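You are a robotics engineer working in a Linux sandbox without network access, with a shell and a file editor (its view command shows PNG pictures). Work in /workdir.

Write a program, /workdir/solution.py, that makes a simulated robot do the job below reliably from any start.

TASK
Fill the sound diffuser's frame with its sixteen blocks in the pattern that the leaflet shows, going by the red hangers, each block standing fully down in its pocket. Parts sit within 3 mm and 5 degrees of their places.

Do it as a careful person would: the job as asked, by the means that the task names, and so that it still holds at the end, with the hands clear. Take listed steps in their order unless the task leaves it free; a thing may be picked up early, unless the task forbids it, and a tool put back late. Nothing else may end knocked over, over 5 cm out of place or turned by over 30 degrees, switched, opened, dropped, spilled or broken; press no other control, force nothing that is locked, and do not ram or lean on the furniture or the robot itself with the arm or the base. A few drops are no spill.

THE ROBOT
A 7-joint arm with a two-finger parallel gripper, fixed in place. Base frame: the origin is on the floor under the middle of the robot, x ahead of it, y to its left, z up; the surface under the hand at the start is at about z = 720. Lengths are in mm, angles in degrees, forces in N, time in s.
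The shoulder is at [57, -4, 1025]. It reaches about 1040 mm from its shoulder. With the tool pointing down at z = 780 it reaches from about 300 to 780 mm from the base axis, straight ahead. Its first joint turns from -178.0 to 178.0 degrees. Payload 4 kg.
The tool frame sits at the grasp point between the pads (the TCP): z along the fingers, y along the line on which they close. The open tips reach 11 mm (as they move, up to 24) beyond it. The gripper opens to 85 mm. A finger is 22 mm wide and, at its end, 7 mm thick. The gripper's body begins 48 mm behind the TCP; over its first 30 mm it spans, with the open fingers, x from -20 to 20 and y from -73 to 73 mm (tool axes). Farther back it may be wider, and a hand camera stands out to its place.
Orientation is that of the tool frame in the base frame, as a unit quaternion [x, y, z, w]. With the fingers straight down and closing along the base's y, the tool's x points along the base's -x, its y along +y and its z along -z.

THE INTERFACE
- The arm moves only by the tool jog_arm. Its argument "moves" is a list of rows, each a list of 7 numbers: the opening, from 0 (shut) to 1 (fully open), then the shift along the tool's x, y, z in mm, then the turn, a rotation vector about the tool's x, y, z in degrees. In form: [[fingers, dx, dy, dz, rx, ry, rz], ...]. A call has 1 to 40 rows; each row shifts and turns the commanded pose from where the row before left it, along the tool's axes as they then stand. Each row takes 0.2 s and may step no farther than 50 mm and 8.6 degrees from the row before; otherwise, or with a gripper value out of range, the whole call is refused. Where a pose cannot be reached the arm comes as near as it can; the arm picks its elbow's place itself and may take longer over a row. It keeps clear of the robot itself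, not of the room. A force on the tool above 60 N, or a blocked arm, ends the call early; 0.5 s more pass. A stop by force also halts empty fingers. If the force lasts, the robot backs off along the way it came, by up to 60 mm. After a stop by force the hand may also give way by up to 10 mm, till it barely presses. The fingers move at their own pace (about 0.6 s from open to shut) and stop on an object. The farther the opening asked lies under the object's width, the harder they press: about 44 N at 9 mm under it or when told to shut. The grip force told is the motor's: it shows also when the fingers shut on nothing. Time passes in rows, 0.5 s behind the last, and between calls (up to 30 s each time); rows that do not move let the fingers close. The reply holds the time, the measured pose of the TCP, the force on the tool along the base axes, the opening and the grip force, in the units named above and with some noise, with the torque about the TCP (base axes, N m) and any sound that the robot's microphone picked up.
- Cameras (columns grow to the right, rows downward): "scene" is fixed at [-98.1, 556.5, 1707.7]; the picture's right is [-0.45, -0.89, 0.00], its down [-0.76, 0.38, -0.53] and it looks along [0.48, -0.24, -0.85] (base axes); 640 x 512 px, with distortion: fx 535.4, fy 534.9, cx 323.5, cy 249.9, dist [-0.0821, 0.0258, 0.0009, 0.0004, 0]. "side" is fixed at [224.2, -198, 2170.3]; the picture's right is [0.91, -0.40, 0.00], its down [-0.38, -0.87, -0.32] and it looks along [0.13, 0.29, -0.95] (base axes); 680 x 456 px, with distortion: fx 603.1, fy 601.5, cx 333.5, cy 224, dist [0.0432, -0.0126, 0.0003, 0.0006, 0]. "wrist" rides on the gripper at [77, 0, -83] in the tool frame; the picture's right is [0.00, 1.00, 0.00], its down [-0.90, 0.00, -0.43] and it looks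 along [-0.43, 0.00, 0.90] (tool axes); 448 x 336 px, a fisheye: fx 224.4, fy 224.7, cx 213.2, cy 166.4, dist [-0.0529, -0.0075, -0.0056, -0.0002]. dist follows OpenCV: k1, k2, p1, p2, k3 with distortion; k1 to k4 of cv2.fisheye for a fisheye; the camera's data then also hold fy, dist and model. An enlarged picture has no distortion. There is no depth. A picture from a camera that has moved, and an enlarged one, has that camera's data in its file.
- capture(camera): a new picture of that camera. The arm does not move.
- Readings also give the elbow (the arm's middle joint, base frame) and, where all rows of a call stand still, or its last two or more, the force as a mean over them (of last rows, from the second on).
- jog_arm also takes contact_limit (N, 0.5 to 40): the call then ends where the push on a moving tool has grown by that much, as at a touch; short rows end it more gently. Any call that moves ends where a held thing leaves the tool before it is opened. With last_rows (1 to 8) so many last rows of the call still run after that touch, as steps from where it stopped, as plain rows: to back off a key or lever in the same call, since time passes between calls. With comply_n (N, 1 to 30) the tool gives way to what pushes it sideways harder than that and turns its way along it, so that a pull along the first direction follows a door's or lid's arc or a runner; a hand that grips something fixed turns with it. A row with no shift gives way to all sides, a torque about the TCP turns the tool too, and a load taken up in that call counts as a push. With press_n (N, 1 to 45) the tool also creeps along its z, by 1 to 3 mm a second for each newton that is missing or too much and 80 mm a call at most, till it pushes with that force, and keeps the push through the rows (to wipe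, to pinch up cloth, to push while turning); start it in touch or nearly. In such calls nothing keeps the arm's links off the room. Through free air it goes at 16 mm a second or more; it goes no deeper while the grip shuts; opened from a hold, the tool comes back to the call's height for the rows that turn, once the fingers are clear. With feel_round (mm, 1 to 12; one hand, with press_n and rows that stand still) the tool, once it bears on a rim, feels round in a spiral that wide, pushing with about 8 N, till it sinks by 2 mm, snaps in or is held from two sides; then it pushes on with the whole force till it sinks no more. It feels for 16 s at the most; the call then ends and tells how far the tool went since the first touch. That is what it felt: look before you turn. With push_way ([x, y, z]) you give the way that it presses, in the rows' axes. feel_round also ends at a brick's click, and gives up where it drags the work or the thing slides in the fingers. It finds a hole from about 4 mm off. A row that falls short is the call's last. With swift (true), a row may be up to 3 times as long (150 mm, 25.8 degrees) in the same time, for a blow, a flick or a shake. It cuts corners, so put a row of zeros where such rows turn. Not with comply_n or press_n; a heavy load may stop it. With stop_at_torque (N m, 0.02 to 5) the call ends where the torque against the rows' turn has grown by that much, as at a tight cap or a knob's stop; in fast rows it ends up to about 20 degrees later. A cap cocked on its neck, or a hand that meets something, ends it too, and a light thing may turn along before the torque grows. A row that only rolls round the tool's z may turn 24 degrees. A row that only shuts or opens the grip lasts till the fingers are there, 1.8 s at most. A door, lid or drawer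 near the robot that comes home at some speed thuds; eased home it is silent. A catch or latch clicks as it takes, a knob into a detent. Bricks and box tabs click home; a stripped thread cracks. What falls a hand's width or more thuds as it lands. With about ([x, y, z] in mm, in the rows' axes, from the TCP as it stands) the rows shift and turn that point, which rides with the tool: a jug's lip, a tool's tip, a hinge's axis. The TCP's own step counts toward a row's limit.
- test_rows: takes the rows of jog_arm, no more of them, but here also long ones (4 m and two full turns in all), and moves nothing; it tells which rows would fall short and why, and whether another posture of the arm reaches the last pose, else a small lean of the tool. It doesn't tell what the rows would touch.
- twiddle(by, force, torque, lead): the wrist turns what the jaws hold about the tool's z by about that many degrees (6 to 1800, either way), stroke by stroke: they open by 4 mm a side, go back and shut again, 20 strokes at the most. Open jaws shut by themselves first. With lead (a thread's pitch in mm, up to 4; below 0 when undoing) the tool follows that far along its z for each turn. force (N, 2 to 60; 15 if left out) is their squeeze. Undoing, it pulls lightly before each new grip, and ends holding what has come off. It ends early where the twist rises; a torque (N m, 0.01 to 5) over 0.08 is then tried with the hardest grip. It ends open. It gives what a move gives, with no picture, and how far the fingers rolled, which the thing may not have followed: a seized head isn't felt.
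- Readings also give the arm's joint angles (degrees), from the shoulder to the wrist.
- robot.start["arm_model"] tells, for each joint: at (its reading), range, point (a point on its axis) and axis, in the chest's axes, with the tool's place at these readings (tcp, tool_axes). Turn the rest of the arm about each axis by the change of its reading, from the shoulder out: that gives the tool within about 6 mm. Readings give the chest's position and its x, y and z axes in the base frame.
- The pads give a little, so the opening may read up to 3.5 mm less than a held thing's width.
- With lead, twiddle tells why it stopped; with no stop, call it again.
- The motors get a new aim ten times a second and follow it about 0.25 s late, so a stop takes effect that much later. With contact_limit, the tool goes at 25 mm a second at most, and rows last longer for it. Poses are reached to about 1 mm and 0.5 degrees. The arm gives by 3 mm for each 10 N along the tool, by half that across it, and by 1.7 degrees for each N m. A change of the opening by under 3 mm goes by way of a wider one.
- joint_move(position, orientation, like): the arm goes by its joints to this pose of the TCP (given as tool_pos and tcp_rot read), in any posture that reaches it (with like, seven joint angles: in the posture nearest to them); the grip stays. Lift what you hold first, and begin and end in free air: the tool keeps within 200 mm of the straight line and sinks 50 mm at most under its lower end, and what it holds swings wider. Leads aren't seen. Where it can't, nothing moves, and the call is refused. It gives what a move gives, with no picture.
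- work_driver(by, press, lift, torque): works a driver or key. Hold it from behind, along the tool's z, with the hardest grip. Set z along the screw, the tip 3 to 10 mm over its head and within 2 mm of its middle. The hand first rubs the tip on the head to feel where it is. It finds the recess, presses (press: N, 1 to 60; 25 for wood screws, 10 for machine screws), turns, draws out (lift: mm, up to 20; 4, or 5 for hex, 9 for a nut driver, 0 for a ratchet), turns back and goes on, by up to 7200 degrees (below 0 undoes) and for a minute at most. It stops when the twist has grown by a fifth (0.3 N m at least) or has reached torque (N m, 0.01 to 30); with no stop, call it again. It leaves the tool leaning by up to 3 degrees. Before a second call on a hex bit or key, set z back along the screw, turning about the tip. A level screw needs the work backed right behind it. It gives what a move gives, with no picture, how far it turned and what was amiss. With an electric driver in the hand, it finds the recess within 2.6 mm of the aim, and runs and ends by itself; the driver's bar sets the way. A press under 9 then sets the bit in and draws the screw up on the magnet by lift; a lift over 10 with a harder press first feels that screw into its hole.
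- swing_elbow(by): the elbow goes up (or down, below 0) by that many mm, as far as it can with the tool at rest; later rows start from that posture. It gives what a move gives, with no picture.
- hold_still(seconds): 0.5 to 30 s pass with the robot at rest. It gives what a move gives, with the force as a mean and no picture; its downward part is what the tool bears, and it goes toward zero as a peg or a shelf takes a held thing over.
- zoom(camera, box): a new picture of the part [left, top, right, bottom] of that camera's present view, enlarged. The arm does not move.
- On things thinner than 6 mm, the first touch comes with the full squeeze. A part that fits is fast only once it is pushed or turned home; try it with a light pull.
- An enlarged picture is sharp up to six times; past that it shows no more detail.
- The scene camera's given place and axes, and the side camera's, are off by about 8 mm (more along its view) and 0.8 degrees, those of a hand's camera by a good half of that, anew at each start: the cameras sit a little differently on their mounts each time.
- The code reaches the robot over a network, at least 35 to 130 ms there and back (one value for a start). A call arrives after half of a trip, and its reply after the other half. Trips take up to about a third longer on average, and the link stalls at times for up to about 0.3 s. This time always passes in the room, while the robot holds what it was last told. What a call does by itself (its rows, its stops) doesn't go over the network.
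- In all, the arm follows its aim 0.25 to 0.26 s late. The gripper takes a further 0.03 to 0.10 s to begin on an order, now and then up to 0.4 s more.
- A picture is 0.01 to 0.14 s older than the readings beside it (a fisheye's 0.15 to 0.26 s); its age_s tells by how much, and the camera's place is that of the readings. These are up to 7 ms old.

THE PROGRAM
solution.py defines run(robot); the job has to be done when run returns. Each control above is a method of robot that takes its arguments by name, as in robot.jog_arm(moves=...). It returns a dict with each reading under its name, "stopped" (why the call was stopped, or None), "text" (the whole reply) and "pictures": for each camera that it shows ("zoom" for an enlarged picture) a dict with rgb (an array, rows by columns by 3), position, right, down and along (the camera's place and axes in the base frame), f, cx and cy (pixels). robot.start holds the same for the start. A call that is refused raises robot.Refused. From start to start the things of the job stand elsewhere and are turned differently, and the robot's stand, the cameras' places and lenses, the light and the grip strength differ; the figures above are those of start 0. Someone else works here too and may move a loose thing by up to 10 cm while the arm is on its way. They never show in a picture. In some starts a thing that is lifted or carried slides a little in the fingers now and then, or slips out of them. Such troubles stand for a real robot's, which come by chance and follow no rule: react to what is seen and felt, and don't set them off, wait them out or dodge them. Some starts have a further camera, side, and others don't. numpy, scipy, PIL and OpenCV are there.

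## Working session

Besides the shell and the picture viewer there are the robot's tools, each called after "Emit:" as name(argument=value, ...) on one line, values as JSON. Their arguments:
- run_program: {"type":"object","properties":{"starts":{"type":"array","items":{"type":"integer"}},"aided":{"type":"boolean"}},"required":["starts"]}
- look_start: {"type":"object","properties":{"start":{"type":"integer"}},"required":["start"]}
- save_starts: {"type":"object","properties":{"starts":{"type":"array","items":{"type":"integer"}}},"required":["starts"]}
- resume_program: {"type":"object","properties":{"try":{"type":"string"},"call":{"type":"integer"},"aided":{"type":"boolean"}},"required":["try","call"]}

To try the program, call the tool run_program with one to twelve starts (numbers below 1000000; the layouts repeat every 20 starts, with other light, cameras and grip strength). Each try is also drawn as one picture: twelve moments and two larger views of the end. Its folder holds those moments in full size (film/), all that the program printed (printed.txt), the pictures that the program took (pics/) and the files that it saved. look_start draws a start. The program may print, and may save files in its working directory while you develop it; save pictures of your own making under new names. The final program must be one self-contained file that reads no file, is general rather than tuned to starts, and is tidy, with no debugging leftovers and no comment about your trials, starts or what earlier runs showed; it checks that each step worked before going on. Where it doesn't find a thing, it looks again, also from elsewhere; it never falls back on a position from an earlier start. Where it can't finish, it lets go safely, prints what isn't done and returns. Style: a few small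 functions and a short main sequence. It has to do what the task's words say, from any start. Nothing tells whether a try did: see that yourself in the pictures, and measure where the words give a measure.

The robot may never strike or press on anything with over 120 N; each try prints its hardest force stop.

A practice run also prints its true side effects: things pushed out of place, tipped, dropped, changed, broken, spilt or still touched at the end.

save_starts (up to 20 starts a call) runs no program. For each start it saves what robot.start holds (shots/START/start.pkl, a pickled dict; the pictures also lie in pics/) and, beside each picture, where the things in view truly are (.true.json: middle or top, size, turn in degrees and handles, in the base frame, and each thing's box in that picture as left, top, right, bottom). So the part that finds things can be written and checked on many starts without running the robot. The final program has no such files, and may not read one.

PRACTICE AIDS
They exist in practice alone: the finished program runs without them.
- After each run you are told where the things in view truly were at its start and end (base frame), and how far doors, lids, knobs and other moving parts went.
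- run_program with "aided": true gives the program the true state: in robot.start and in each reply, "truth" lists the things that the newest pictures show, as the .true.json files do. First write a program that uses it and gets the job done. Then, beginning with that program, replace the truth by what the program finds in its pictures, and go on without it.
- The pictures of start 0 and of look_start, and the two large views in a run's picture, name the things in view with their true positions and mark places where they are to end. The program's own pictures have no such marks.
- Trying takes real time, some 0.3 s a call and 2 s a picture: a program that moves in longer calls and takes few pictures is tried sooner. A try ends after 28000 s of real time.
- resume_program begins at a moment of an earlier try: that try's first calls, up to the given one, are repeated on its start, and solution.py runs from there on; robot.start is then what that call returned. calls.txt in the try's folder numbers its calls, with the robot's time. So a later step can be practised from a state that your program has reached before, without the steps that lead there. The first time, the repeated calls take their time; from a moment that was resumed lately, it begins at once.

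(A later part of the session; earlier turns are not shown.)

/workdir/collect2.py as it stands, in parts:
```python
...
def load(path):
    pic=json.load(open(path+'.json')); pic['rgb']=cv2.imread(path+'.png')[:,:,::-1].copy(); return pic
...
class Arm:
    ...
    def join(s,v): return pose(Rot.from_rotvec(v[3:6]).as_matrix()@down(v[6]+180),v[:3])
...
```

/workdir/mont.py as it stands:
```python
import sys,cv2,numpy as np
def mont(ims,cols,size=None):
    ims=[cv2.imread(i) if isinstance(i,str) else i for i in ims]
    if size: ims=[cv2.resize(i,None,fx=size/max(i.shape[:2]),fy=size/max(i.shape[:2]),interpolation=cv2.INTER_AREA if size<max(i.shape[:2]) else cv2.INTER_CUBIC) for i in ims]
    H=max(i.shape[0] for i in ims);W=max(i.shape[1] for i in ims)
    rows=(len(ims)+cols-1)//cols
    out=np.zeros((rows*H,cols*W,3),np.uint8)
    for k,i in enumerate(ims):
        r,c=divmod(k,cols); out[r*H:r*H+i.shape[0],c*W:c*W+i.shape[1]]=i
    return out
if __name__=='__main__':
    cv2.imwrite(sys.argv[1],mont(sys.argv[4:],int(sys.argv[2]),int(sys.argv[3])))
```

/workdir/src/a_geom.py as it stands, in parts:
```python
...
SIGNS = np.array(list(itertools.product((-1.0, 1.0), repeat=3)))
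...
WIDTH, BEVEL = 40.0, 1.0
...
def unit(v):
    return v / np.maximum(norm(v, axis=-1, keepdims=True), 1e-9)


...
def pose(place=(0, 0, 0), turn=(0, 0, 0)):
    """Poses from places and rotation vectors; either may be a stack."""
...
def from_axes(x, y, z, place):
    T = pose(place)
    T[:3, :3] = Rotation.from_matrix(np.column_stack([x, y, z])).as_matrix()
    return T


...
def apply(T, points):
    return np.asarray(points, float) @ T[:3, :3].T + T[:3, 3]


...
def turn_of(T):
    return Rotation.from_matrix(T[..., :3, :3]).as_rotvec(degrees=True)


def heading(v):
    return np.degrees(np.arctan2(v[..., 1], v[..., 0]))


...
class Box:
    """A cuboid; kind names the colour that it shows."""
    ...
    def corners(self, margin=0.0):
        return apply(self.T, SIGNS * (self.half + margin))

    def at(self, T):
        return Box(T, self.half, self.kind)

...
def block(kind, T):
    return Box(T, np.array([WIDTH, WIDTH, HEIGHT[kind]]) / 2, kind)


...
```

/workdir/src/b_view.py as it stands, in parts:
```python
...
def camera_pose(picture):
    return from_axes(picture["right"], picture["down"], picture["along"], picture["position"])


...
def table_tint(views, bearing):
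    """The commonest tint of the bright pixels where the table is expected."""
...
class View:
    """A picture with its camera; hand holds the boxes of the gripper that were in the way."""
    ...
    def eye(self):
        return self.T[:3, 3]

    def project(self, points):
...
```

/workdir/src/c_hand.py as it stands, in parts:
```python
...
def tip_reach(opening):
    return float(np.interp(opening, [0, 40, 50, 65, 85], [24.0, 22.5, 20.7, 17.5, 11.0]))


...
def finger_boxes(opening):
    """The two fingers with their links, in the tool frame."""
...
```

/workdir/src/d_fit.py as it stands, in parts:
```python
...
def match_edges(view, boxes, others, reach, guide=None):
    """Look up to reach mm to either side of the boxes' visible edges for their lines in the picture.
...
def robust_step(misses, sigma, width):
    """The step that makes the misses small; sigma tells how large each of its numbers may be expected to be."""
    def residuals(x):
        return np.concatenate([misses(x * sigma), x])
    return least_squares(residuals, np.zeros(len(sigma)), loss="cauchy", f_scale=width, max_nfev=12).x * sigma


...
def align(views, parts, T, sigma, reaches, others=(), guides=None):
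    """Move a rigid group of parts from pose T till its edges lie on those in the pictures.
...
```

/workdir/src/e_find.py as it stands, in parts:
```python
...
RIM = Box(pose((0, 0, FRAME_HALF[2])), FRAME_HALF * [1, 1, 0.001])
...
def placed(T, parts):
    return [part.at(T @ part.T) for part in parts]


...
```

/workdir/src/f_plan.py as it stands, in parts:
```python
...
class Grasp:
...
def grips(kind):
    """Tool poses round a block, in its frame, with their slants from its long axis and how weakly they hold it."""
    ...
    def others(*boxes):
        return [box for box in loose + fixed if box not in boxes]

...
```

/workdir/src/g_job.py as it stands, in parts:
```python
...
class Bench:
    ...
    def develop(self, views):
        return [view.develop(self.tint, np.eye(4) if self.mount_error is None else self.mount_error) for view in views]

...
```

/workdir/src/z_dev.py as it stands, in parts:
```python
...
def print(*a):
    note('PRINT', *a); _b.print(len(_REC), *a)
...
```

```bash
cd /workdir && grep -vE "^ *[0-9]+ +[0-9.]+ (teal|orange|brown|cream) \[" runs/007_start0/log.txt | cut -c1-150 | awk '$1<452' | grep -E "held|insert|calib|seated|track" | head -90; cat runs/007_start0/printed.txt | tail -30
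```

```text
  31   69.4 calibrated [-3.4  1.   7. ] [-0.01  0.02  0.07] [495.5 283.  736. ] [  -0.     -0.   -164.59]
  46  120.3 track [-0.3  0.3  0. ] [ 0.   0.  -0.1] 0.99
  47  120.3 held [-4.   1.2  7.3] [-0.1 14.3  0.4] 0.82
  53  128.1 insert (0, 3) [ -2.3  -0.1 -10. ] stopped in row 3: the force on the tool changed by as much as was asked; the commanded pose now lies on 
  57  137.4 track [ 0.2 -0.3  0. ] [0.  0.  0.1] 0.97
  58  137.4 held [-1.1 -0.1  2.3] [ 0.  -1.5 -0.1] 0.8
  66  147.5 insert (0, 3) [-0.2  0.2 -6.4] stopped in row 4: the force on the tool changed by as much as was asked; the commanded pose now lies on the
  70  157.0 track [0.  0.1 0. ] [ 0.   0.  -0.1] 0.97
  71  157.0 held [-0.7 -0.  -0.8] [ 0.   2.3 -0. ] 0.79
  79  166.8 insert (0, 3) [-2.1 -0.  -7.7] stopped in row 3: the force on the tool changed by as much as was asked; the commanded pose now lies on the
  83  176.2 track [-0.2  0.4  0. ] [0.  0.  0.1] 0.95
  84  176.2 held [-0.8  0.1 -0.7] [ 0.   0.9 -0.1] 0.82
  88  181.5 insert (0, 3) [-0.5 -0.1 -8.5] stopped in row 3: the force on the tool changed by as much as was asked; the commanded pose now lies on the
  91  188.0 held [-0.7  0.1 -1.3] [0.4 3.4 0.3] 0.81
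  94  201.4 held [-11.9  -0.7 -12. ] [ 0.1 14.8 -0.5] 0.85
  96  207.7 held [ 1.2 -0.1 -1.3] [-0.3 -1.   0.4] 0.85
  98  209.1 held [ 0.5 -0.  -0.7] [-0.  -0.8 -0.1] 0.85
 100  210.6 held [ 0.3 -0.  -0.5] [-0.  -0.5  0. ] 0.85
 102  212.0 held [ 0.2  0.  -0.4] [ 0.  -0.6  0. ] 0.85
 104  213.5 held [ 0.3 -0.  -0.4] [-0.1 -0.6  0.1] 0.85
 106  214.9 held [ 0.4  0.  -0.7] [ 0.  -0.8 -0.1] 0.85
 108  216.4 held [ 0.8 -0.  -1.4] [-0.  -1.6  0. ] 0.85
 151  335.1 track [-0.3  0.2  0. ] [ 0.  0. -0.] 1.0
 152  335.1 held [ 2.4  1.2 -3. ] [ 0.1  0.8 -0.1] 1.0
 156  340.7 insert (0, 3) [ 0.5 -0.1 -3.2] stopped in row 4: the force on the tool changed by as much as was asked; the commanded pose now lies on the
 159  344.2 seated? (0, 3) cream [0.  0.  0.6] [-0.3 -1.1 -0.4] 1.0
 169  372.4 track [0.  0.1 0. ] [0.  0.  0.1] 0.92
 170  372.4 held [ 2.5  1.1 -2.9] [-0.4  0.9 -0.1] 1.0
 175  379.8 insert (1, 0) [ 0.7  0.1 -3.3] stopped in row 4: the force on the tool changed by as much as was asked; the commanded pose now lies on the
 178  383.3 seated? (1, 0) cream [-0.3  0.2  1.2] [ 0.3 -1.2  0. ] 0.98
 187  408.9 track [ 0.1 -0.1  0. ] [ 0.   0.  -0.1] 0.83
 188  408.9 held [ 1.   1.3 -2.1] [-0.  -1.8 -0.1] 1.0
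 196  419.6 insert (2, 1) [ 0.5  0.1 -3.1] stopped in row 4: the force on the tool changed by as much as was asked; the commanded pose now lies on the
 199  423.1 seated? (2, 1) cream [ 0.1 -0.2  0.7] [-0.4 -1.  -0.2] 1.0
 210  451.6 track [-0.1  0.   0. ] [ 0.   0.  -0.1] 0.9
 211  451.6 held [ 1.8  0.9 -2.3] [-0.1 -2.2 -0.1] 1.0
 216  458.9 insert (3, 2) [ 0.4  0.1 -3. ] stopped in row 4: the force on the tool changed by as much as was asked; the commanded pose now lies on the
 219  462.4 seated? (3, 2) cream [-1.3 -0.9  3.4] [-5.   1.3 -1.3] 0.96
 248  530.7 seated? (1, 0) cream [-0.2 -0.2 -0.7] [-0.2  0.1  0.3] 0.86
 248  530.7 seated? (3, 2) cream [ 0.6 -0.3 -0.5] [-0.1 -0.3 -0. ] 0.93
 248  530.7 seated? (0, 3) cream [ 0.1 -0.  -0.9] [0.5 0.2 0.2] 0.9
 248  530.7 seated? (2, 1) cream [ 0.5 -0.2 -0.6] [-0.1 -0.2  0.5] 0.88
 257  566.5 track [-0.5 -0.1  0. ] [0.  0.  0.1] 0.97
 258  566.5 held [ 1.6  1.1 -2.2] [ 0.5 -1.4  0.2] 1.0
 266  577.5 insert (0, 1) [ 0.2  0.1 -2.4] None [-1.8, -3.5, 8.6] [28.8, 51.2, -9.6, 74.0, 10.7, 54.4, -25.3]
 269  581.5 seated? (0, 1) orange [-0.8 -0.1  1.6] [-0.8  1.2 -0.3] 0.97
 280  608.4 track [-0.1 -0.2  0. ] [ 0.   0.  -0.1] 0.91
 281  608.4 held [ 3.2  0.9 -1.5] [-0.2 -1.4  0.1] 1.0
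 289  620.3 insert (1, 2) [-0.1 -0.  -1.9] stopped in row 4: the force on the tool changed by as much as was asked; the commanded pose now lies on the
 292  623.8 seated? (1, 2) orange [-0.4  0.4  1. ] [-0.2  0.8  0.1] 0.94
 301  648.1 track [-0.   0.2  0. ] [0.  0.  0.1] 0.88
 302  648.1 held [ 1.9  1.2 -2. ] [ 0.  -1.5 -0.1] 1.0
 308  657.7 insert (2, 3) [ 0.4  0.2 -2.6] stopped in row 4: the force on the tool changed by as much as was asked; the commanded pose now lies on the
 311  661.2 seated? (2, 3) orange [-0.6  0.4  0.8] [-0.2  0.3 -0.1] 0.97
 322  687.3 track [ 0.1 -0.2  0. ] [0.  0.  0.1] 0.86
 323  687.3 held [ 1.3  1.  -2.1] [ 0.4 -0.  -0.2] 1.0
 331  699.2 insert (3, 0) [-0.   0.5 -3.2] stopped in row 4: the force on the tool changed by as much as was asked; the commanded pose now lies on the
 334  702.7 seated? (3, 0) orange [-0.3  0.8  1. ] [-0.3  0.4  0.1] 0.94
 345  724.9 track [-0.4 -0.1  0. ] [ 0.   0.  -0.2] 0.97
 346  724.9 held [ 1.5  0.9 -0.9] [ 0.1 -0.8  0.2] 1.0
 354  737.0 insert (0, 0) [ 0.2  0.4 -1. ] None [-1.4, -1.0, 7.6] [32.3, 52.1, -10.5, 66.9, 9.8, 61.7, -27.7]
 357  741.3 seated? (0, 0) teal [-0.1  0.7  1. ] [-0.1  0.7  0.5] 0.96
 365  759.7 track [0.4 0.3 0. ] [0.  0.  0.1] 0.91
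 366  759.7 held [1.  1.6 0.2] [1.2 0.1 0.1] 1.0
 373  771.7 insert (1, 3) [ 0.5  0.5 -1.6] stopped in row 5: the force on the tool changed by as much as was asked; the commanded pose now lies on the
 376  775.6 seated? (1, 3) teal [-0.3  0.6  1.1] [-0.1  0.3  0.3] 0.97
 387  797.2 track [0.1 0.2 0. ] [ 0.  0. -0.] 0.79
 388  797.2 held [ 1.1  0.9 -1.5] [ 0.  -0.9  0.2] 1.0
 393  806.7 insert (2, 2) [ 0.5  0.2 -1.6] stopped in row 4: the force on the tool changed by as much as was asked; the commanded pose now lies on the
 396  810.2 seated? (2, 2) teal [-0.7  0.   1.1] [-0.5 -0.  -0.2] 0.97
 407  843.4 held [-1.  -0.9 -1.4] [ 0.  -0.5 -0.2] 1.0
 424  877.2 track [ 0.  -0.3  0. ] [0.  0.  0.1] 0.8
 425  877.2 held [ 1.1  1.  -1.4] [ 0.2 -0.7  0.4] 1.0
 433  890.3 insert (3, 1) [ 0.5  0.2 -1.9] stopped in row 4: the force on the tool changed by as much as was asked; the commanded pose now lies on the
 436  893.7 seated? (3, 1) teal [-1.4  0.3  1.4] [-0.9  1.2  0.1] 0.91
 443  911.6 track [-0.6  0.2  0. ] [0. 0. 0.] 0.88
 444  911.6 held [ 1.5  1.2 -1.3] [ 0.9 -0.7  0.6] 0.99
89 Looking again, because the block does not go into its pocket.
219 Looking again, because the block is not seen fully down in its pocket.
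492 Looking again, because the block is not seen fully down in its pocket.
580 Looking again, because a block has slipped out of the fingers.
685 Done: all sixteen blocks stand in their pockets as the leaflet shows.
real 1671 cpu 128 robot 1456.9
```

```bash
cd /workdir && cat t1.py t8.py; python - <<'E'
import pickle
start,rec=pickle.load(open('runs/007_start0/rec.pkl','rb'))
print(start.keys())
for i in (45,46,47,151,152):
    n,kw,r=rec[i]
    print(i,n,{k:v for k,v in kw.items() if k!='moves'}, list(r.keys()))
n,kw,r=rec[46]
print(r['truth'])
print(r['text'])
E
```

```text
import pickle,glob,sys
exec(''.join(open(f).read() for f in sorted(glob.glob('src/[a-y]_*.py'))))
from mont import mont
RUNS={14:'runs/004_start14',**{s:f'runs/006_start{s}' for s in (1,2,5,13,15,19)}}
def tool_of(r):
    T=pose(r['tool_pos']); T[:3,:3]=Rotation.from_quat(r['tcp_rot']).as_matrix(); return T
def get(s):
    d=pickle.load(open(RUNS[s]+'/data.pkl','rb')); d['fix'],d['F']=pickle.load(open(f'cal{s}_.pkl','rb'))
    d['views']=[]
    for t,p,r in d['pics']:
        v=View(p,[b.at(tool_of(r)@b.T) for b in finger_boxes(85)]); v.tag=t; d['views'].append(v)
    d['ref']=table_tint([v for v in d['views'] if v.tag=='survey'],heading(d['F'][:3,3]))
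    for v in d['views']: v.develop(d['ref'],d['fix'])
    return d
PAL=dict(table=(0,90,0),cream=(255,255,255),orange=(0,130,255),teal=(255,200,0),brown=(200,0,160),wood=(60,130,130),hanger=(0,0,255))
def lab(v): return np.clip(sum(v.maps[k][...,None]*np.array(c) for k,c in PAL.items())*v.clear[...,None]+(1-v.clear[...,None])*v.rgb[...,::-1]*.7+(1-v.clear[...,None])*np.array([80,0,0]),0,255).astype(np.uint8)
def bgr(v): return np.clip(v.rgb[...,::-1],0,255).astype(np.uint8).copy()
if __name__=='__main__':
    ims=[]
    for s,k in [(2,5),(15,6),(19,2),(15,12),(1,1),(5,13),(2,13),(14,12)]:
        v=get(s)['views'][k]; ims+=[bgr(v),lab(v)]
    cv2.imwrite('pics/m.png',mont(ims,4))
from t2 import *
import json,types
def truth_world(s):
    st=pickle.load(open(f'shots/{s}/start.pkl','rb'))
    tr=json.load(open(glob.glob(f'shots/{s}/pics/*scene.true.json')[0]))['things']
    try: leaf,bare=pickle.load(open(f'shots/{s}/leaf.pkl','rb'))
    except FileNotFoundError:
        vs=[View(st['pictures'][k]) for k in ('scene','side')]
        for v in vs: v.develop(table_tint([v],heading(np.array(tr[0]['centre']))))
        bare=bare_table(vs); leaf=find_leaflet(vs,table_box(bare)); pickle.dump((leaf,bare),open(f'shots/{s}/leaf.pkl','wb'))
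    fr=Box(pose(tr[0]['centre'],Z*tr[0]['yaw'])@pose((0,11,0)),FRAME_HALF,'frame')
    return st,tr,leaf,bare,fr
if __name__=='__main__':
    for s in range(20):
        st,tr,leaf,bare,fr=truth_world(s)
        print(s,leaf.middle.round(),[ (t['name'][:3],t['tilt'],t['yaw'],t['box'][2]-t['box'][0]) for t in tr if t['tilt']>45][:3])
dict_keys(['stopped', 'text', 'time', 'tool_pos', 'tcp_rot', 'force', 'wrist_torque', 'gripper_width', 'grip_force', 'joint angles', 'elbow', 'chest position', 'chest axes', 'truth', 'pictures', 'arm_model'])
45 capture {'camera': 'wrist'} ['stopped', 'text', 'taken', 'truth', 'pictures']
46 zoom {'camera': 'wrist', 'box': [130, 135, 296, 278]} ['stopped', 'text', '2.27 times; it has an f, cx and cy of its own', 'truth', 'pictures']
47 jog_arm {'contact_limit': 4.0} ['stopped', 'text', 'time', 'tool_pos', 'tcp_rot', 'force', 'mean force', 'wrist_torque', 'gripper_width', 'grip_force', 'joint angles', 'elbow', "joints allow a turn about the tool's z of", 'chest position', 'chest axes', 'truth', 'pictures']
151 zoom {'camera': 'wrist', 'box': [131, 135, 295, 278]} ['stopped', 'text', '2.31 times; it has an f, cx and cy of its own', 'truth', 'pictures']
152 jog_arm {'contact_limit': 4.0} ['stopped', 'text', 'time', 'tool_pos', 'tcp_rot', 'force', 'mean force', 'wrist_torque', 'gripper_width', 'grip_force', 'joint angles', 'elbow', "joints allow a turn about the tool's z of", 'chest position', 'chest axes', 'truth', 'pictures']
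[{'name': 'diffuser frame', 'centre': [492.0, 294.0, 736.0], 'size': [196.0, 218.0, 32.0], 'yaw': -165.0, 'tilt': 0, 'foot_top_z': [720.0, 752.0]}, {'name': 'low diffuser block', 'centre': [600.0, -63.0, 735.0], 'size': [40.0, 40.0, 30.0], 'yaw': -24.0, 'tilt': 0, 'foot_top_z': [720.0, 750.0]}, {'name': 'medium diffuser block', 'centre': [699.0, 112.0, 769.0], 'size': [40.0, 40.0, 80.0], 'yaw': 48.0, 'tilt': 0, 'foot_top_z': [729.0, 809.0]}, {'name': 'short diffuser block', 'centre': [671.0, -93.0, 747.0], 'size': [40.0, 40.0, 55.0], 'yaw': 126.0, 'tilt': 0, 'foot_top_z': [720.0, 775.0]}, {'name': 'tall diffuser block', 'centre': [832.0, 107.0, 781.0], 'size': [40.0, 40.0, 105.0], 'yaw': 113.0, 'tilt': 0, 'foot_top_z': [729.0, 834.0]}, {'name': 'tall diffuser block', 'centre': [775.0, 138.0, 781.0], 'size': [40.0, 40.0, 105.0], 'yaw': -43.0, 'tilt': 0, 'foot_top_z': [729.0, 834.0]}, {'name': 'short diffuser block', 'centre': [740.0, 20.0, 756.0], 'size': [40.0, 40.0, 55.0], 'yaw': 131.0, 'tilt': 0, 'foot_top_z': [729.0, 784.0]}, {'name': 'medium diffuser block', 'centre': [721.0, 192.0, 769.0], 'size': [40.0, 40.0, 80.0], 'yaw': -44.0, 'tilt': 0, 'foot_top_z': [729.0, 809.0]}, {'name': 'low diffuser block', 'centre': [583.0, 54.0, 741.0], 'size': [40.0, 40.0, 30.0], 'yaw': -34.0, 'tilt': 18, 'foot_top_z': [720.0, 762.0]}, {'name': 'short diffuser block', 'centre': [194.0, 505.0, 756.0], 'size': [40.0, 40.0, 55.0], 'yaw': -47.0, 'tilt': 0, 'foot_top_z': [729.0, 784.0]}, {'name': 'tall diffuser block', 'centre': [432.0, 529.0, 772.0], 'size': [40.0, 40.0, 105.0], 'yaw': 123.0, 'tilt': 0, 'foot_top_z': [720.0, 825.0]}, {'name': 'low diffuser block', 'centre': [578.0, 235.0, 771.0], 'size': [40.0, 40.0, 30.0], 'yaw': -75.0, 'tilt': 1, 'foot_top_z': [755.0, 786.0]}, {'name':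 'medium diffuser block', 'centre': [340.0, 448.0, 760.0], 'size': [40.0, 40.0, 80.0], 'yaw': 108.0, 'tilt': 0, 'foot_top_z': [720.0, 800.0]}, {'name': 'medium diffuser block', 'centre': [424.0, 613.0, 740.0], 'size': [40.0, 40.0, 80.0], 'yaw': -84.0, 'tilt': 90, 'foot_top_z': [720.0, 760.0]}, {'name': 'low diffuser block', 'centre': [156.0, 550.0, 744.0], 'size': [40.0, 40.0, 30.0], 'yaw': 29.0, 'tilt': 0, 'foot_top_z': [729.0, 759.0]}, {'name': 'tall diffuser block', 'centre': [341.0, 732.0, 740.0], 'size': [40.0, 40.0, 105.0], 'yaw': -32.0, 'tilt': 90, 'foot_top_z': [720.0, 760.0]}]
2.27 times; it has an f, cx and cy of its own
```

```bash
cd /workdir && cat mont.py && grep -n "def draw" -A16 t2.py; cat > rp.py <<'E'
import pickle,glob,sys,re
def note(*a): print(*a)
exec(''.join(open(f).read() for f in sorted(glob.glob('src/[a-y]_*.py'))))
from mont import mont
def tool_of(r):
    T=pose(r['tool_pos']); T[:3,:3]=Rotation.from_quat(r['tcp_rot']).as_matrix(); return T
class Run:
    def __init__(s,d):
        s.d=d if d.startswith('runs') else glob.glob('runs/'+d+'*')[0]
        s.start,s.rec=pickle.load(open(s.d+'/rec.pkl','rb'))
        s.log=open(s.d+'/log.txt').read().splitlines()
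        try: s.state=pickle.load(open(s.d+'/state.pkl','rb'))
        except FileNotFoundError: s.state=None
    def pic(s,i):
        p=dict(list(s.rec[i][2]['pictures'].values())[0]); p['rgb']=cv2.imdecode(p['rgb'],1); return p
    def reading(s,i):
        while i>=0 and (isinstance(s.rec[i][2],str) or 'tool_pos' not in s.rec[i][2]): i-=1
        return s.rec[i][2] if i>=0 else s.start
    def tool(s,i): return tool_of(s.reading(i))
    def view(s,i,tint=None,err=np.eye(4)):
        r=s.reading(i); v=View(s.pic(i),placed(tool_of(r),finger_boxes(r['gripper_width'])))
        return v if tint is None else v.develop(tint,err)
    def pics(s): return [i for i,(n,k,r) in enumerate(s.rec) if n in('zoom','capture') and not isinstance(r,str)]
def bgr(v): return np.clip(v.rgb[...,::-1],0,255).astype(np.uint8).copy()
def wire(im,v,box,col,k=1):
    c=box.corners()
    for i in range(8):
        for j in range(i):
            if np.sum(SIGNS[i]!=SIGNS[j])==1:
                uv=(v.project(np.linspace(c[i],c[j],8))+0.5)*k-0.5
                cv2.polylines(im,[(uv*16).round().astype(np.int32)],False,col,1,cv2.LINE_AA,4)
    return im
E
python - <<'E'
from rp import *
R=Run('007_start0')
err=pose([-3.4,1,7],[-.01,.02,.07])
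tint=table_tint([R.view(i) for i in R.pics()[1:11]],30)
ims=[]
for i,kind in ((46,'cream'),(151,'cream'),(257,'orange'),(345,'teal'),(546,'brown'),(630,'brown')):
    v=R.view(i,tint,err); T=R.tool(i)
    G,_,_=grips(kind); held=block(kind,inv(G[0]))
    im=cv2.resize(bgr(v),None,fx=1.3,fy=1.3,interpolation=cv2.INTER_CUBIC)
    wire(im,v,held.at(T@held.T),(0,255,0),1.3); ims.append(im)
    tr=min(R.rec[i][2]['truth'],key=lambda t:norm(np.array(t['centre'])-T[:3,3]))
    print(i,kind,apply(inv(T),tr['centre']).round(1),held.middle,tr['tilt'],tr['foot_top_z'],T[:3,3])
cv2.imwrite('pics/m.png',mont(ims,3))
E
```

```text
import sys,cv2,numpy as np
def mont(ims,cols,size=None):
    ims=[cv2.imread(i) if isinstance(i,str) else i for i in ims]
    if size: ims=[cv2.resize(i,None,fx=size/max(i.shape[:2]),fy=size/max(i.shape[:2]),interpolation=cv2.INTER_AREA if size<max(i.shape[:2]) else cv2.INTER_CUBIC) for i in ims]
    H=max(i.shape[0] for i in ims);W=max(i.shape[1] for i in ims)
    rows=(len(ims)+cols-1)//cols
    out=np.zeros((rows*H,cols*W,3),np.uint8)
    for k,i in enumerate(ims):
        r,c=divmod(k,cols); out[r*H:r*H+i.shape[0],c*W:c*W+i.shape[1]]=i
    return out
if __name__=='__main__':
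    cv2.imwrite(sys.argv[1],mont(sys.argv[4:],int(sys.argv[2]),int(sys.argv[3])))
4:def draw(v,boxes,im=None,k=1):
5-    im=cv2.resize(bgr(v),None,fx=k,fy=k,interpolation=cv2.INTER_CUBIC) if im is None else im
6-    for b in boxes:
7-        e=visible_edges(b,v.eye,2.)
8-        for u in (v.project(e[:,:3])+.5)*k-.5:
9-            if abs(u).max()<3000: cv2.circle(im,(int(round(u[0])),int(round(u[1]))),0,(0,255,255) if b.kind!='cream' else (0,0,255),-1)
10-    return im
11-NAME=dict(low='cream',short='orange',medium='teal',tall='brown')
12-def compare(blocks,truth):
13-    out=[]
14-    for t in truth:
15-        k=NAME.get(t['name'].split()[0])
16-        if k:
17-            c=[b for b in blocks if b.kind==k]
18-            b=min(c,key=lambda b:norm(b.middle-t['centre'])); tilt=np.degrees(np.arccos(min(1,abs(b.T[2,2]))))
19-            dy=(np.degrees(np.arctan2(b.T[1,0],b.T[0,0]))-t['yaw']+45)%90-45 if t['tilt']<45 else 0
20-            out.append('%s%.1f/%d/%d'%(k[0],norm(b.middle-t['centre']),round(tilt-t['tilt']),round(dy)))
46 cream [-0.6  0.2 33. ] [ 0.00000000e+00 -1.34711148e-15  2.25000000e+01] 1 [755.0, 786.0] [578.6 235.4 804. ]
151 cream [ 0.2  0.3 22.1] [ 0.00000000e+00 -1.34711148e-15  2.25000000e+01] 0 [769.0, 800.0] [579.6 238.2 807.1]
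257 orange [-0.7 -0.6 35. ] [ 0.00000000e+00 -2.87791998e-15  3.50000000e+01] 1 [783.0, 839.0] [554.9 320.6 846. ]
345 teal [ 0.1  0.1 47.8] [ 0.00000000e+00 -4.40872848e-15  4.75000000e+01] 0 [810.0, 890.0] [540.8 367.1 897.8]
546 brown [ 1.  -0.4 62.4] [ 0.00000000e+00 -5.93953698e-15  6.00000000e+01] 180 [859.0, 965.0] [455.2 342.9 974.4]
630 brown [ 4.7 -0.1 20.5] [ 0.00000000e+00 -5.93953698e-15  6.00000000e+01] 180 [744.0, 850.0] [ 62.4 481.8 808.2]
```

View /workdir/pics/m.png

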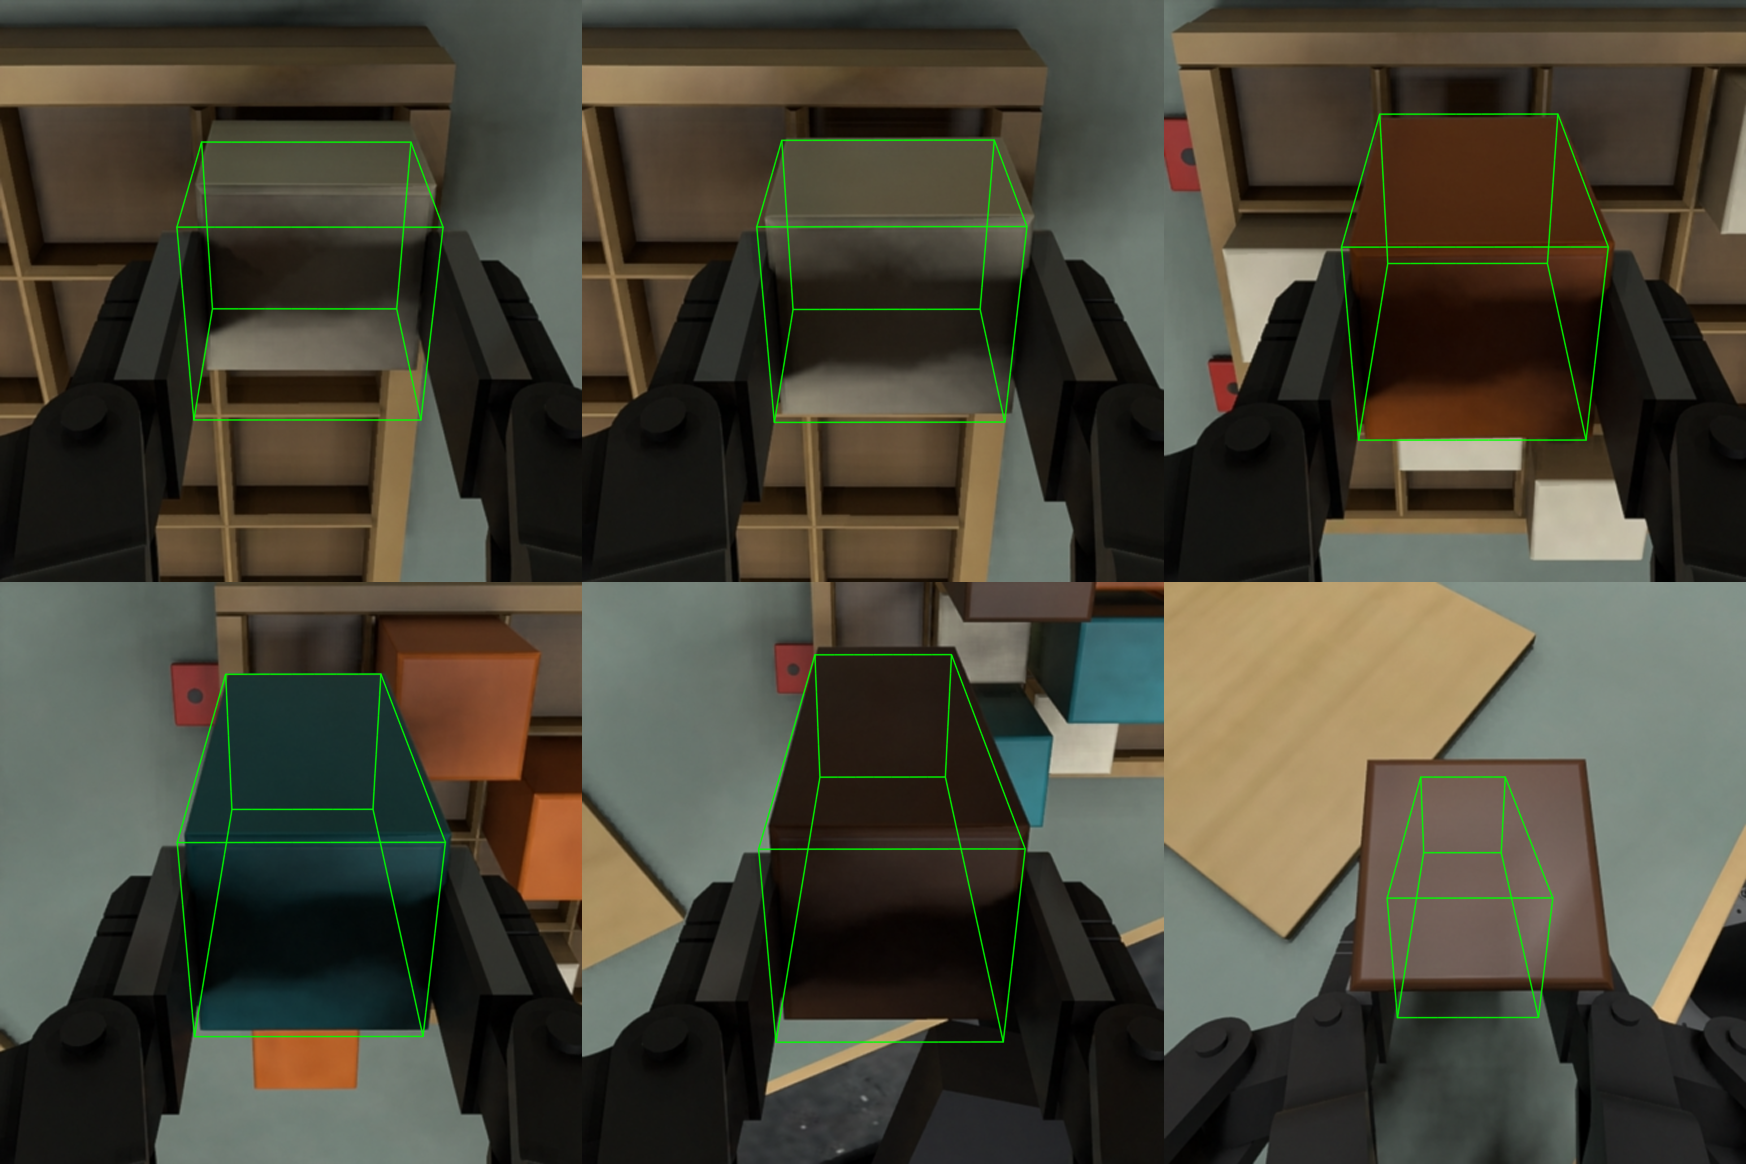

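```bash
cd /workdir && python - <<'E'
from rp import *
for s in (1,2,5,13,14,15,19):
    e,F=pickle.load(open(f'cal{s}_.pkl','rb')); print(s,e[:3,3].round(1),turn_of(e).round(2))
R=Run('007_start0')
m=inv(tool_of(R.start))@camera_pose(R.start['pictures']['wrist'])
print(m.round(3))
for i in R.pics()[1:22]:
    p=R.pic(i); d=inv(m)@inv(R.tool(i))@camera_pose(p)
    print(i,R.rec[i][0],d[:3,3].round(2),turn_of(d).round(2),round(p['f'],1),p.get('fy'),p['cx'],p['cy'],p['rgb'].shape,p.get('age_s'),p.get('model'))
E
```

```text
1 [-5.4 -0.4 -5.8] [-0.21 -0.04  0.26]
2 [-0.6 -3.7  1. ] [-0.21  0.58 -0.14]
5 [-1.4  0.8 -9.1] [-0.19  0.18 -0.02]
13 [-1.  -2.5 -3.3] [-0.08  0.58  0.37]
14 [ 2.8 -3.  -1.3] [-0.04 -0.12  0.23]
15 [-2.5  0.4  4.5] [0.01 0.11 0.2 ]
19 [-2.9 -0.2  9.6] [ 0.31 -0.27 -0.13]
[[ -0.     -0.903  -0.43   75.9  ]
 [  1.     -0.     -0.     -0.1  ]
 [  0.     -0.43    0.903 -83.1  ]
 [  0.      0.      0.      1.   ]]
4 capture [ 0.02 -2.14 -0.31] [-0.07  0.02 -0.06] 224.4 224.7 213.2 166.4 (336, 448, 3) 0.179 fisheye
6 capture [ 0.51 -2.01 -0.71] [ 0.04  0.03 -0.01] 224.4 224.7 213.2 166.4 (336, 448, 3) 0.202 fisheye
8 capture [ 0.82 -1.43 -0.42] [ 0.1  -0.02 -0.06] 224.4 224.7 213.2 166.4 (336, 448, 3) 0.192 fisheye
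10 capture [ 1.18 -1.36 -0.44] [ 0.   -0.03 -0.06] 224.4 224.7 213.2 166.4 (336, 448, 3) 0.182 fisheye
12 capture [ 1.35 -1.01 -0.24] [-0.02  0.01  0.  ] 224.4 224.7 213.2 166.4 (336, 448, 3) 0.192 fisheye
14 capture [ 1.58 -0.46 -0.27] [ 0.   -0.02  0.04] 224.4 224.7 213.2 166.4 (336, 448, 3) 0.192 fisheye
16 capture [ 1.3  -0.79 -0.12] [ 0.01 -0.03 -0.03] 224.4 224.7 213.2 166.4 (336, 448, 3) 0.186 fisheye
18 capture [ 0.82 -1.3  -0.2 ] [-0.02  0.05 -0.03] 224.4 224.7 213.2 166.4 (336, 448, 3) 0.181 fisheye
20 capture [ 0.74 -1.84 -0.43] [0.01 0.06 0.07] 224.4 224.7 213.2 166.4 (336, 448, 3) 0.186 fisheye
22 capture [ 0.37 -1.82 -0.26] [-0.01  0.03 -0.05] 224.4 224.7 213.2 166.4 (336, 448, 3) 0.18 fisheye
24 zoom [-0.38  0.1   0.31] [ 0.05  0.03 -0.12] 174.2 None 74.2 373.4 (448, 448, 3) 0.184 None
26 zoom [ 1.44 -0.99  0.04] [ 0.04 -0.02 -0.02] 179.3 None 384.3 384.3 (448, 448, 3) 0.195 None
28 zoom [-0.01 -1.85 -0.96] [-0.02  0.08 -0.05] 179.3 None 63.4 384.3 (448, 448, 3) 0.191 None
30 zoom [-1.12 -1.37 -0.57] [-0.04  0.06 -0.04] 178.9 None 383.4 383.4 (448, 448, 3) 0.191 None
32 zoom [ 1.54 -1.16 -0.58] [ 0.07 -0.04  0.05] 329.6 None 429.3 487.2 (448, 448, 3) 0.188 None
34 zoom [ 1.14 -1.24 -0.5 ] [ 0.09  0.   -0.08] 366.7 None 38.9 477.5 (448, 448, 3) 0.196 None
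38 zoom [ 1.49 -1.12 -0.08] [-0.03  0.06  0.04] 933.4 None 213.6 239.1 (448, 448, 3) 0.174 None
45 capture [ 0.86 -1.87 -0.75] [-0.01  0.   -0.11] 224.4 224.7 213.2 166.4 (336, 448, 3) 0.183 fisheye
46 zoom [ 0.86 -1.83 -0.84] [-0.    0.   -0.11] 510.3 None 224.5 111.5 (448, 448, 3) 0.19 None
56 capture [ 0.66 -1.69 -0.92] [-0.02  0.08 -0.04] 224.4 224.7 213.2 166.4 (336, 448, 3) 0.178 fisheye
57 zoom [ 0.66 -1.69 -0.92] [-0.02  0.08 -0.04] 540.2 None 215.1 143.3 (448, 448, 3) 0.194 None
```

```bash
cd /workdir && python - <<'E'
from rp import *
R=Run('007_start0')
idx=R.pics()[1:]
T=np.array([R.tool(i) for i in idx]); C=np.array([camera_pose(R.pic(i)) for i in idx])
# camera position = tool + R m + b
A=np.vstack([np.hstack([t[:3,:3],np.eye(3)]) for t in T]); y=(C[:,:3,3]-T[:,:3,3]).ravel()
x=np.linalg.lstsq(A,y,rcond=None)[0]; print(x.round(2)); r=(y-A@x).reshape(-1,3); print(r.std(0).round(2))
m=np.array([77,0,-83.])
d=C[:,:3,3]-T[:,:3,3]-T[:,:3,:3]@m
for i,k,t in list(zip(idx,d,T))[::5]: print(i,k.round(2),(t[:3,:3].T@k).round(2),t[:3,3].round(),round(heading(t[:3,0])))
print(R.start['pictures']['wrist']['position'],R.start['tool_pos'])
rel=inv(T)@C; print(turn_of(inv(rel[0])@rel).std(0), turn_of(rel).mean(0))
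E
```

```text
[ 7.687e+01 -3.000e-02 -8.306e+01  1.080e+00 -4.700e-01 -1.600e-01]
[0.17 0.17 0.18]
4 [ 1.04 -0.3  -0.27] [ 0.97 -0.08  0.54] [ 342. -104. 1060.] -20
14 [ 1.48 -0.59 -0.01] [-0.57  1.48 -0.14] [  63.  300. 1060.] 90
24 [ 1.14 -0.84  0.13] [-1.33 -0.48  0.14] [465. 203. 923.] 163
34 [ 0.87 -0.62  0.06] [ 0.23  1.05 -0.02] [589. 459. 948.] 42
57 [ 0.97 -0.31 -0.01] [ 0.82  0.56 -0.2 ] [584. 238. 812.] 16
90 [ 1.27 -0.5  -0.25] [ 1.12  0.82 -0.06] [586. 239. 910.] 15
101 [ 0.82 -0.73  0.22] [-0.89  0.67  0.09] [ 36. 489. 898.] 100
114 [ 1.15 -0.34 -0.07] [1.03 0.52 0.35] [ 372.   55. 1061.] 10
124 [ 1.06 -0.63 -0.3 ] [-0.6   1.11  0.11] [ 116.  586. 1059.] 85
134 [ 0.93 -0.64  0.2 ] [-0.4   1.04 -0.27] [597. 216. 942.] 79
151 [ 1.18 -0.52 -0.06] [1.   0.82 0.06] [580. 238. 807.] 16
177 [ 0.87 -0.45 -0.01] [ 0.72  0.67 -0.01] [499. 355. 843.] 15
201 [ 1.05 -0.3  -0.1 ] [ 1.08 -0.16  0.1 ] [601. -63. 821.] -24
223 [ 1.07 -0.34 -0.25] [0.98 0.29 0.52] [ 377.  -13. 1061.] -3
233 [ 1.   -0.66 -0.29] [-0.41  1.15  0.16] [ 237.  562. 1059.] 73
243 [ 0.97 -0.98 -0.07] [-0.76  1.15 -0.06] [595. 214. 952.] 78
257 [ 1.2  -0.37  0.05] [ 1.06  0.68 -0.06] [555. 321. 846.] 15
291 [ 0.98 -0.29 -0.15] [0.86 0.54 0.17] [520. 266. 868.] 15
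313 [ 1.1  -1.02  0.05] [ 0.17  1.49 -0.05] [741.  20. 855.] 41
344 [ 0.93 -0.43 -0.15] [0.78 0.66 0.15] [541. 367. 898.] 15
365 [ 1.09 -0.7  -0.04] [0.87 0.96 0.04] [538. 225. 923.] 15
395 [ 0.88 -0.5  -0.53] [0.7  0.71 0.54] [479. 257. 894.] 16
424 [ 0.96 -0.31 -0.01] [0.85 0.55 0.01] [423. 287. 922.] 15
454 [ 0.93 -0.39 -0.33] [0.78 0.62 0.35] [565. 281. 913.] 16
482 [ 0.72 -0.69  0.11] [ 0.51  0.86 -0.11] [511. 312. 972.] 16
500 [ 0.95 -0.42 -0.22] [0.26 0.98 0.3 ] [ 263.  221. 1058.] 47
510 [ 0.74 -0.59  0.01] [0.43 0.83 0.14] [ 586.  219. 1061.] 22
520 [ 0.99 -0.11 -0.09] [-0.01 -0.99  0.09] [404. 322. 967.] -97
546 [ 1.07 -0.52 -0.06] [0.89 0.79 0.06] [455. 343. 974.] 16
582 [ 1.14 -0.43 -0.23] [1.1  0.18 0.53] [ 369.  -68. 1060.] -12
592 [ 0.87 -0.7   0.22] [-0.72  0.77 -0.42] [  18.  315. 1059.] 98
602 [ 1.14 -0.65 -0.06] [-1.23 -0.29  0.33] [456. 193. 966.] 163
612 [ 1.18 -0.53 -0.09] [0.22 1.27 0.13] [576. -31. 964.] 55
630 [ 1.22 -0.22 -0.25] [0.7  0.01 1.05] [ 62. 482. 808.] -10
658 [ 0.96 -0.07 -0.24] [ 0.81 -0.33  0.46] [ 351. -131. 1062.] -24
668 [ 1.2  -0.77 -0.11] [-0.68  1.26 -0.07] [  83.  318. 1059.] 86
678 [ 1.08 -0.54 -0.17] [-1.13 -0.2   0.41] [458. 194. 968.] 163
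[ 374.6   92.7 1158.5] [450.5, 92.8, 1075.4]
[0.04772888 0.04709534 0.04688541] [-19.98482575 -19.9920306   88.37465726]
```

```bash
cd /workdir && cat > t20.py <<'E'
from rp import *
R=Run('007_start0')
mount=from_axes([0,1,0],[-.903,0,-.43],[-.43,0,.903],[77,0,-83])
tint=table_tint([R.view(i) for i in R.pics()[1:11]],30)
def V(i):
    v=R.view(i); v.stated=R.tool(i)@mount; return v.develop(tint)
wide=[V(i) for i in R.pics()[1:11]]; close=[V(i) for i in (24,26,28,30)]
track=[V(i) for i in (45,56,69,82,150)]
frame=pose([495.5,283,736],[0,0,-164.59]); err=pose([-3.4,1,7])
def cal(views,parts,error,frame,sig,others=lambda v:()):
  sc=1.0
  for reach in (4,2.5,1.5,1.5,1.5):
    found=[]
    for view in views:
        view.T=view.stated@error
        ps=[Box(p.T,p.half+[sc-1,sc-1,0] if p is RIM else p.half) for p in parts]
        points,planes,ok=match_edges(view,placed(frame,ps),others(view),reach)
        found.append((inv(view.T)@frame,apply(inv(frame),points[ok]),planes[ok]@view.T[:3,:3]))
    def misses(step):
        back,on=inv(pose(step[:3],step[3:6])),pose(step[6:9],step[9:12])
        return np.concatenate([np.sum(apply(back@T@on,p+step[12]*(abs(p)>96.5)*np.sign(p)*[1,1,0])*pl,1) for T,p,pl in found])
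    step=robust_step(misses,np.array(sig,float),0.5)
    error,frame=error@pose(step[:3],step[3:6]),frame@pose(step[6:9],step[9:12]); sc+=step[12]
  m=misses(step)
  print(error[:3,3].round(2),turn_of(error).round(2),frame[:3,3].round(2),turn_of(frame).round(2),round(sc-1,2),len(m),np.median(abs(m)).round(3))
  return error,frame
if __name__=='__main__':
  for views,name in ((close,'close'),(close+wide,'cw'),(close+wide+track,'cwt'),(close+track,'ct')):
    print(name)
    for z,s in ((0,0),(5,0),(0,3),(5,3)):
        cal(views,[RIM],err,frame,[10,10,10,1,1,1,20,20,z,0,0,10,s])
E
python t20.py
```

```text
close
[-3.44  0.93  7.21] [-0.02 -0.03  0.13] [494.54 283.24 736.  ] [  -0.    -0.  -164.7] 0.0 914 0.091
[-3.77 -1.82 11.43] [-0.07  0.16 -0.27] [494.58 283.34 730.9 ] [  -0.     -0.   -164.25] 0.0 914 0.055
[-3.46  1.33  7.64] [ 0.07 -0.02  0.13] [494.55 283.25 736.  ] [  -0.    -0.  -164.7] -0.18 895 0.085
[-3.75 -1.31 11.34] [-0.01  0.15 -0.23] [494.58 283.35 731.36] [  -0.     -0.   -164.29] -0.12 895 0.045
cw
[-3.63  0.9   7.14] [-0.06  0.05  0.08] [494.53 283.42 736.  ] [  -0.     -0.   -164.63] 0.0 3211 0.155
[-3.61  1.29  6.84] [-0.02  0.05  0.08] [494.52 283.41 736.4 ] [  -0.     -0.   -164.63] 0.0 3211 0.149
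[-3.63  0.93  7.18] [-0.06  0.05  0.08] [494.52 283.41 736.  ] [  -0.     -0.   -164.63] -0.03 3148 0.149
[-3.63  1.28  6.9 ] [-0.02  0.05  0.08] [494.52 283.41 736.37] [  -0.     -0.   -164.63] -0.03 3153 0.145
cwt
[-3.65  1.25  7.2 ] [-0.    0.05  0.07] [494.57 283.48 736.  ] [  -0.     -0.   -164.62] 0.0 3886 0.141
[-3.58  1.69  6.79] [0.04 0.04 0.07] [494.53 283.46 736.55] [  -0.     -0.   -164.63] 0.0 3875 0.137
[-3.62  1.27  7.21] [0.   0.05 0.07] [494.56 283.47 736.  ] [  -0.     -0.   -164.62] -0.01 3786 0.146
[-3.59  1.7   6.82] [0.04 0.04 0.07] [494.54 283.46 736.54] [  -0.     -0.   -164.63] -0.02 3800 0.141
ct
[-3.25  1.56  7.41] [ 0.12 -0.04  0.06] [494.57 283.3  736.  ] [  -0.     -0.   -164.63] 0.0 1589 0.119
[-3.23  1.62  7.35] [ 0.12 -0.04  0.06] [494.57 283.3  736.07] [  -0.     -0.   -164.63] 0.0 1589 0.118
[-3.33  1.83  7.76] [ 0.17 -0.03  0.08] [494.58 283.29 736.  ] [  -0.     -0.   -164.64] -0.19 1561 0.112
[-3.29  2.08  7.57] [ 0.2  -0.05  0.09] [494.58 283.29 736.3 ] [  -0.     -0.   -164.67] -0.21 1561 0.114
```

```bash
cd /workdir && cat > t21.py <<'E'
from t20 import *
err=pose([-3.6,1.3,7.2],[0,.05,.07])
ims=[]
for i,kind in ((151,'cream'),(169,'cream'),(257,'orange'),(345,'teal')):
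    v=V(i); v.T=v.stated@err; T=R.tool(i)
    G,_,_=grips(kind); held=block(kind,inv(G[0]))
    im=cv2.resize(np.clip((v.rgb[...,::-1]/255)**.6*255,0,255).astype(np.uint8),None,fx=2,fy=2,interpolation=cv2.INTER_CUBIC)
    b=held.at(T@held.T)
    pts,pl,ok=match_edges(v,[b],(),2.)
    for p,n,o in zip(pts,pl,ok):
        u=(v.project(p)+.5)*2-.5
        cv2.circle(im,tuple(u.round().astype(int)),1,(0,255,0),-1)
        if o:
            q=p-unit(n)*((p-v.eye)@unit(n)); u=(v.project(q)+.5)*2-.5
            cv2.circle(im,tuple(u.round().astype(int)),2,(0,0,255),-1)
    ims.append(im[130:800,130:800])
    pads = pose(Z * (tip_reach(WIDTH) - 11))
    for sig in ([3, 0.5, 3, 0.3, 4, 0.3],[.3, 0.5, 3, 0.3, 4, 0.3]):
        fit=align([v], placed(inv(pads), [held]), T@pads, sig, (4, 2.5, 1.5))
        m=inv(T)@fit.T@inv(pads); print(i,m[:3,3].round(1),turn_of(m).round(1),fit.support, ((m@held.T@pose(Z*-held.half[2]))[:3,3]-(held.T@pose(Z*-held.half[2]))[:3,3]).round(1))
cv2.imwrite('pics/m.png',mont(ims,2))
E
python t21.py
```

```text
151 [ 1.8  0.3 -2. ] [-0.  -2.1 -0.2] 1.0 [ 0.4  0.3 -2. ]
151 [ 1.7  0.3 -1.9] [-0.  -2.1 -0.3] 1.0 [ 0.4  0.3 -1.9]
169 [ 2.   0.2 -2.7] [-0.4  1.  -0.4] 0.9666666666666667 [ 2.6  0.4 -2.7]
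169 [ 1.9  0.2 -2.7] [-0.4  0.9 -0.3] 1.0 [ 2.6  0.4 -2.7]
257 [ 0.4  0.3 -1.7] [ 0.4 -1.3  0.1] 1.0 [-1.  -0.2 -1.8]
257 [ 0.4  0.3 -1.7] [ 0.4 -1.3  0.1] 1.0 [-1.  -0.2 -1.7]
345 [ 1.1  0.2 -1.4] [ 0.1 -0.8  0.1] 1.0 [-0.1  0.1 -1.4]
345 [ 1.1  0.2 -1.5] [ 0.1 -0.7  0.2] 1.0 [-0.1  0.1 -1.5]
```

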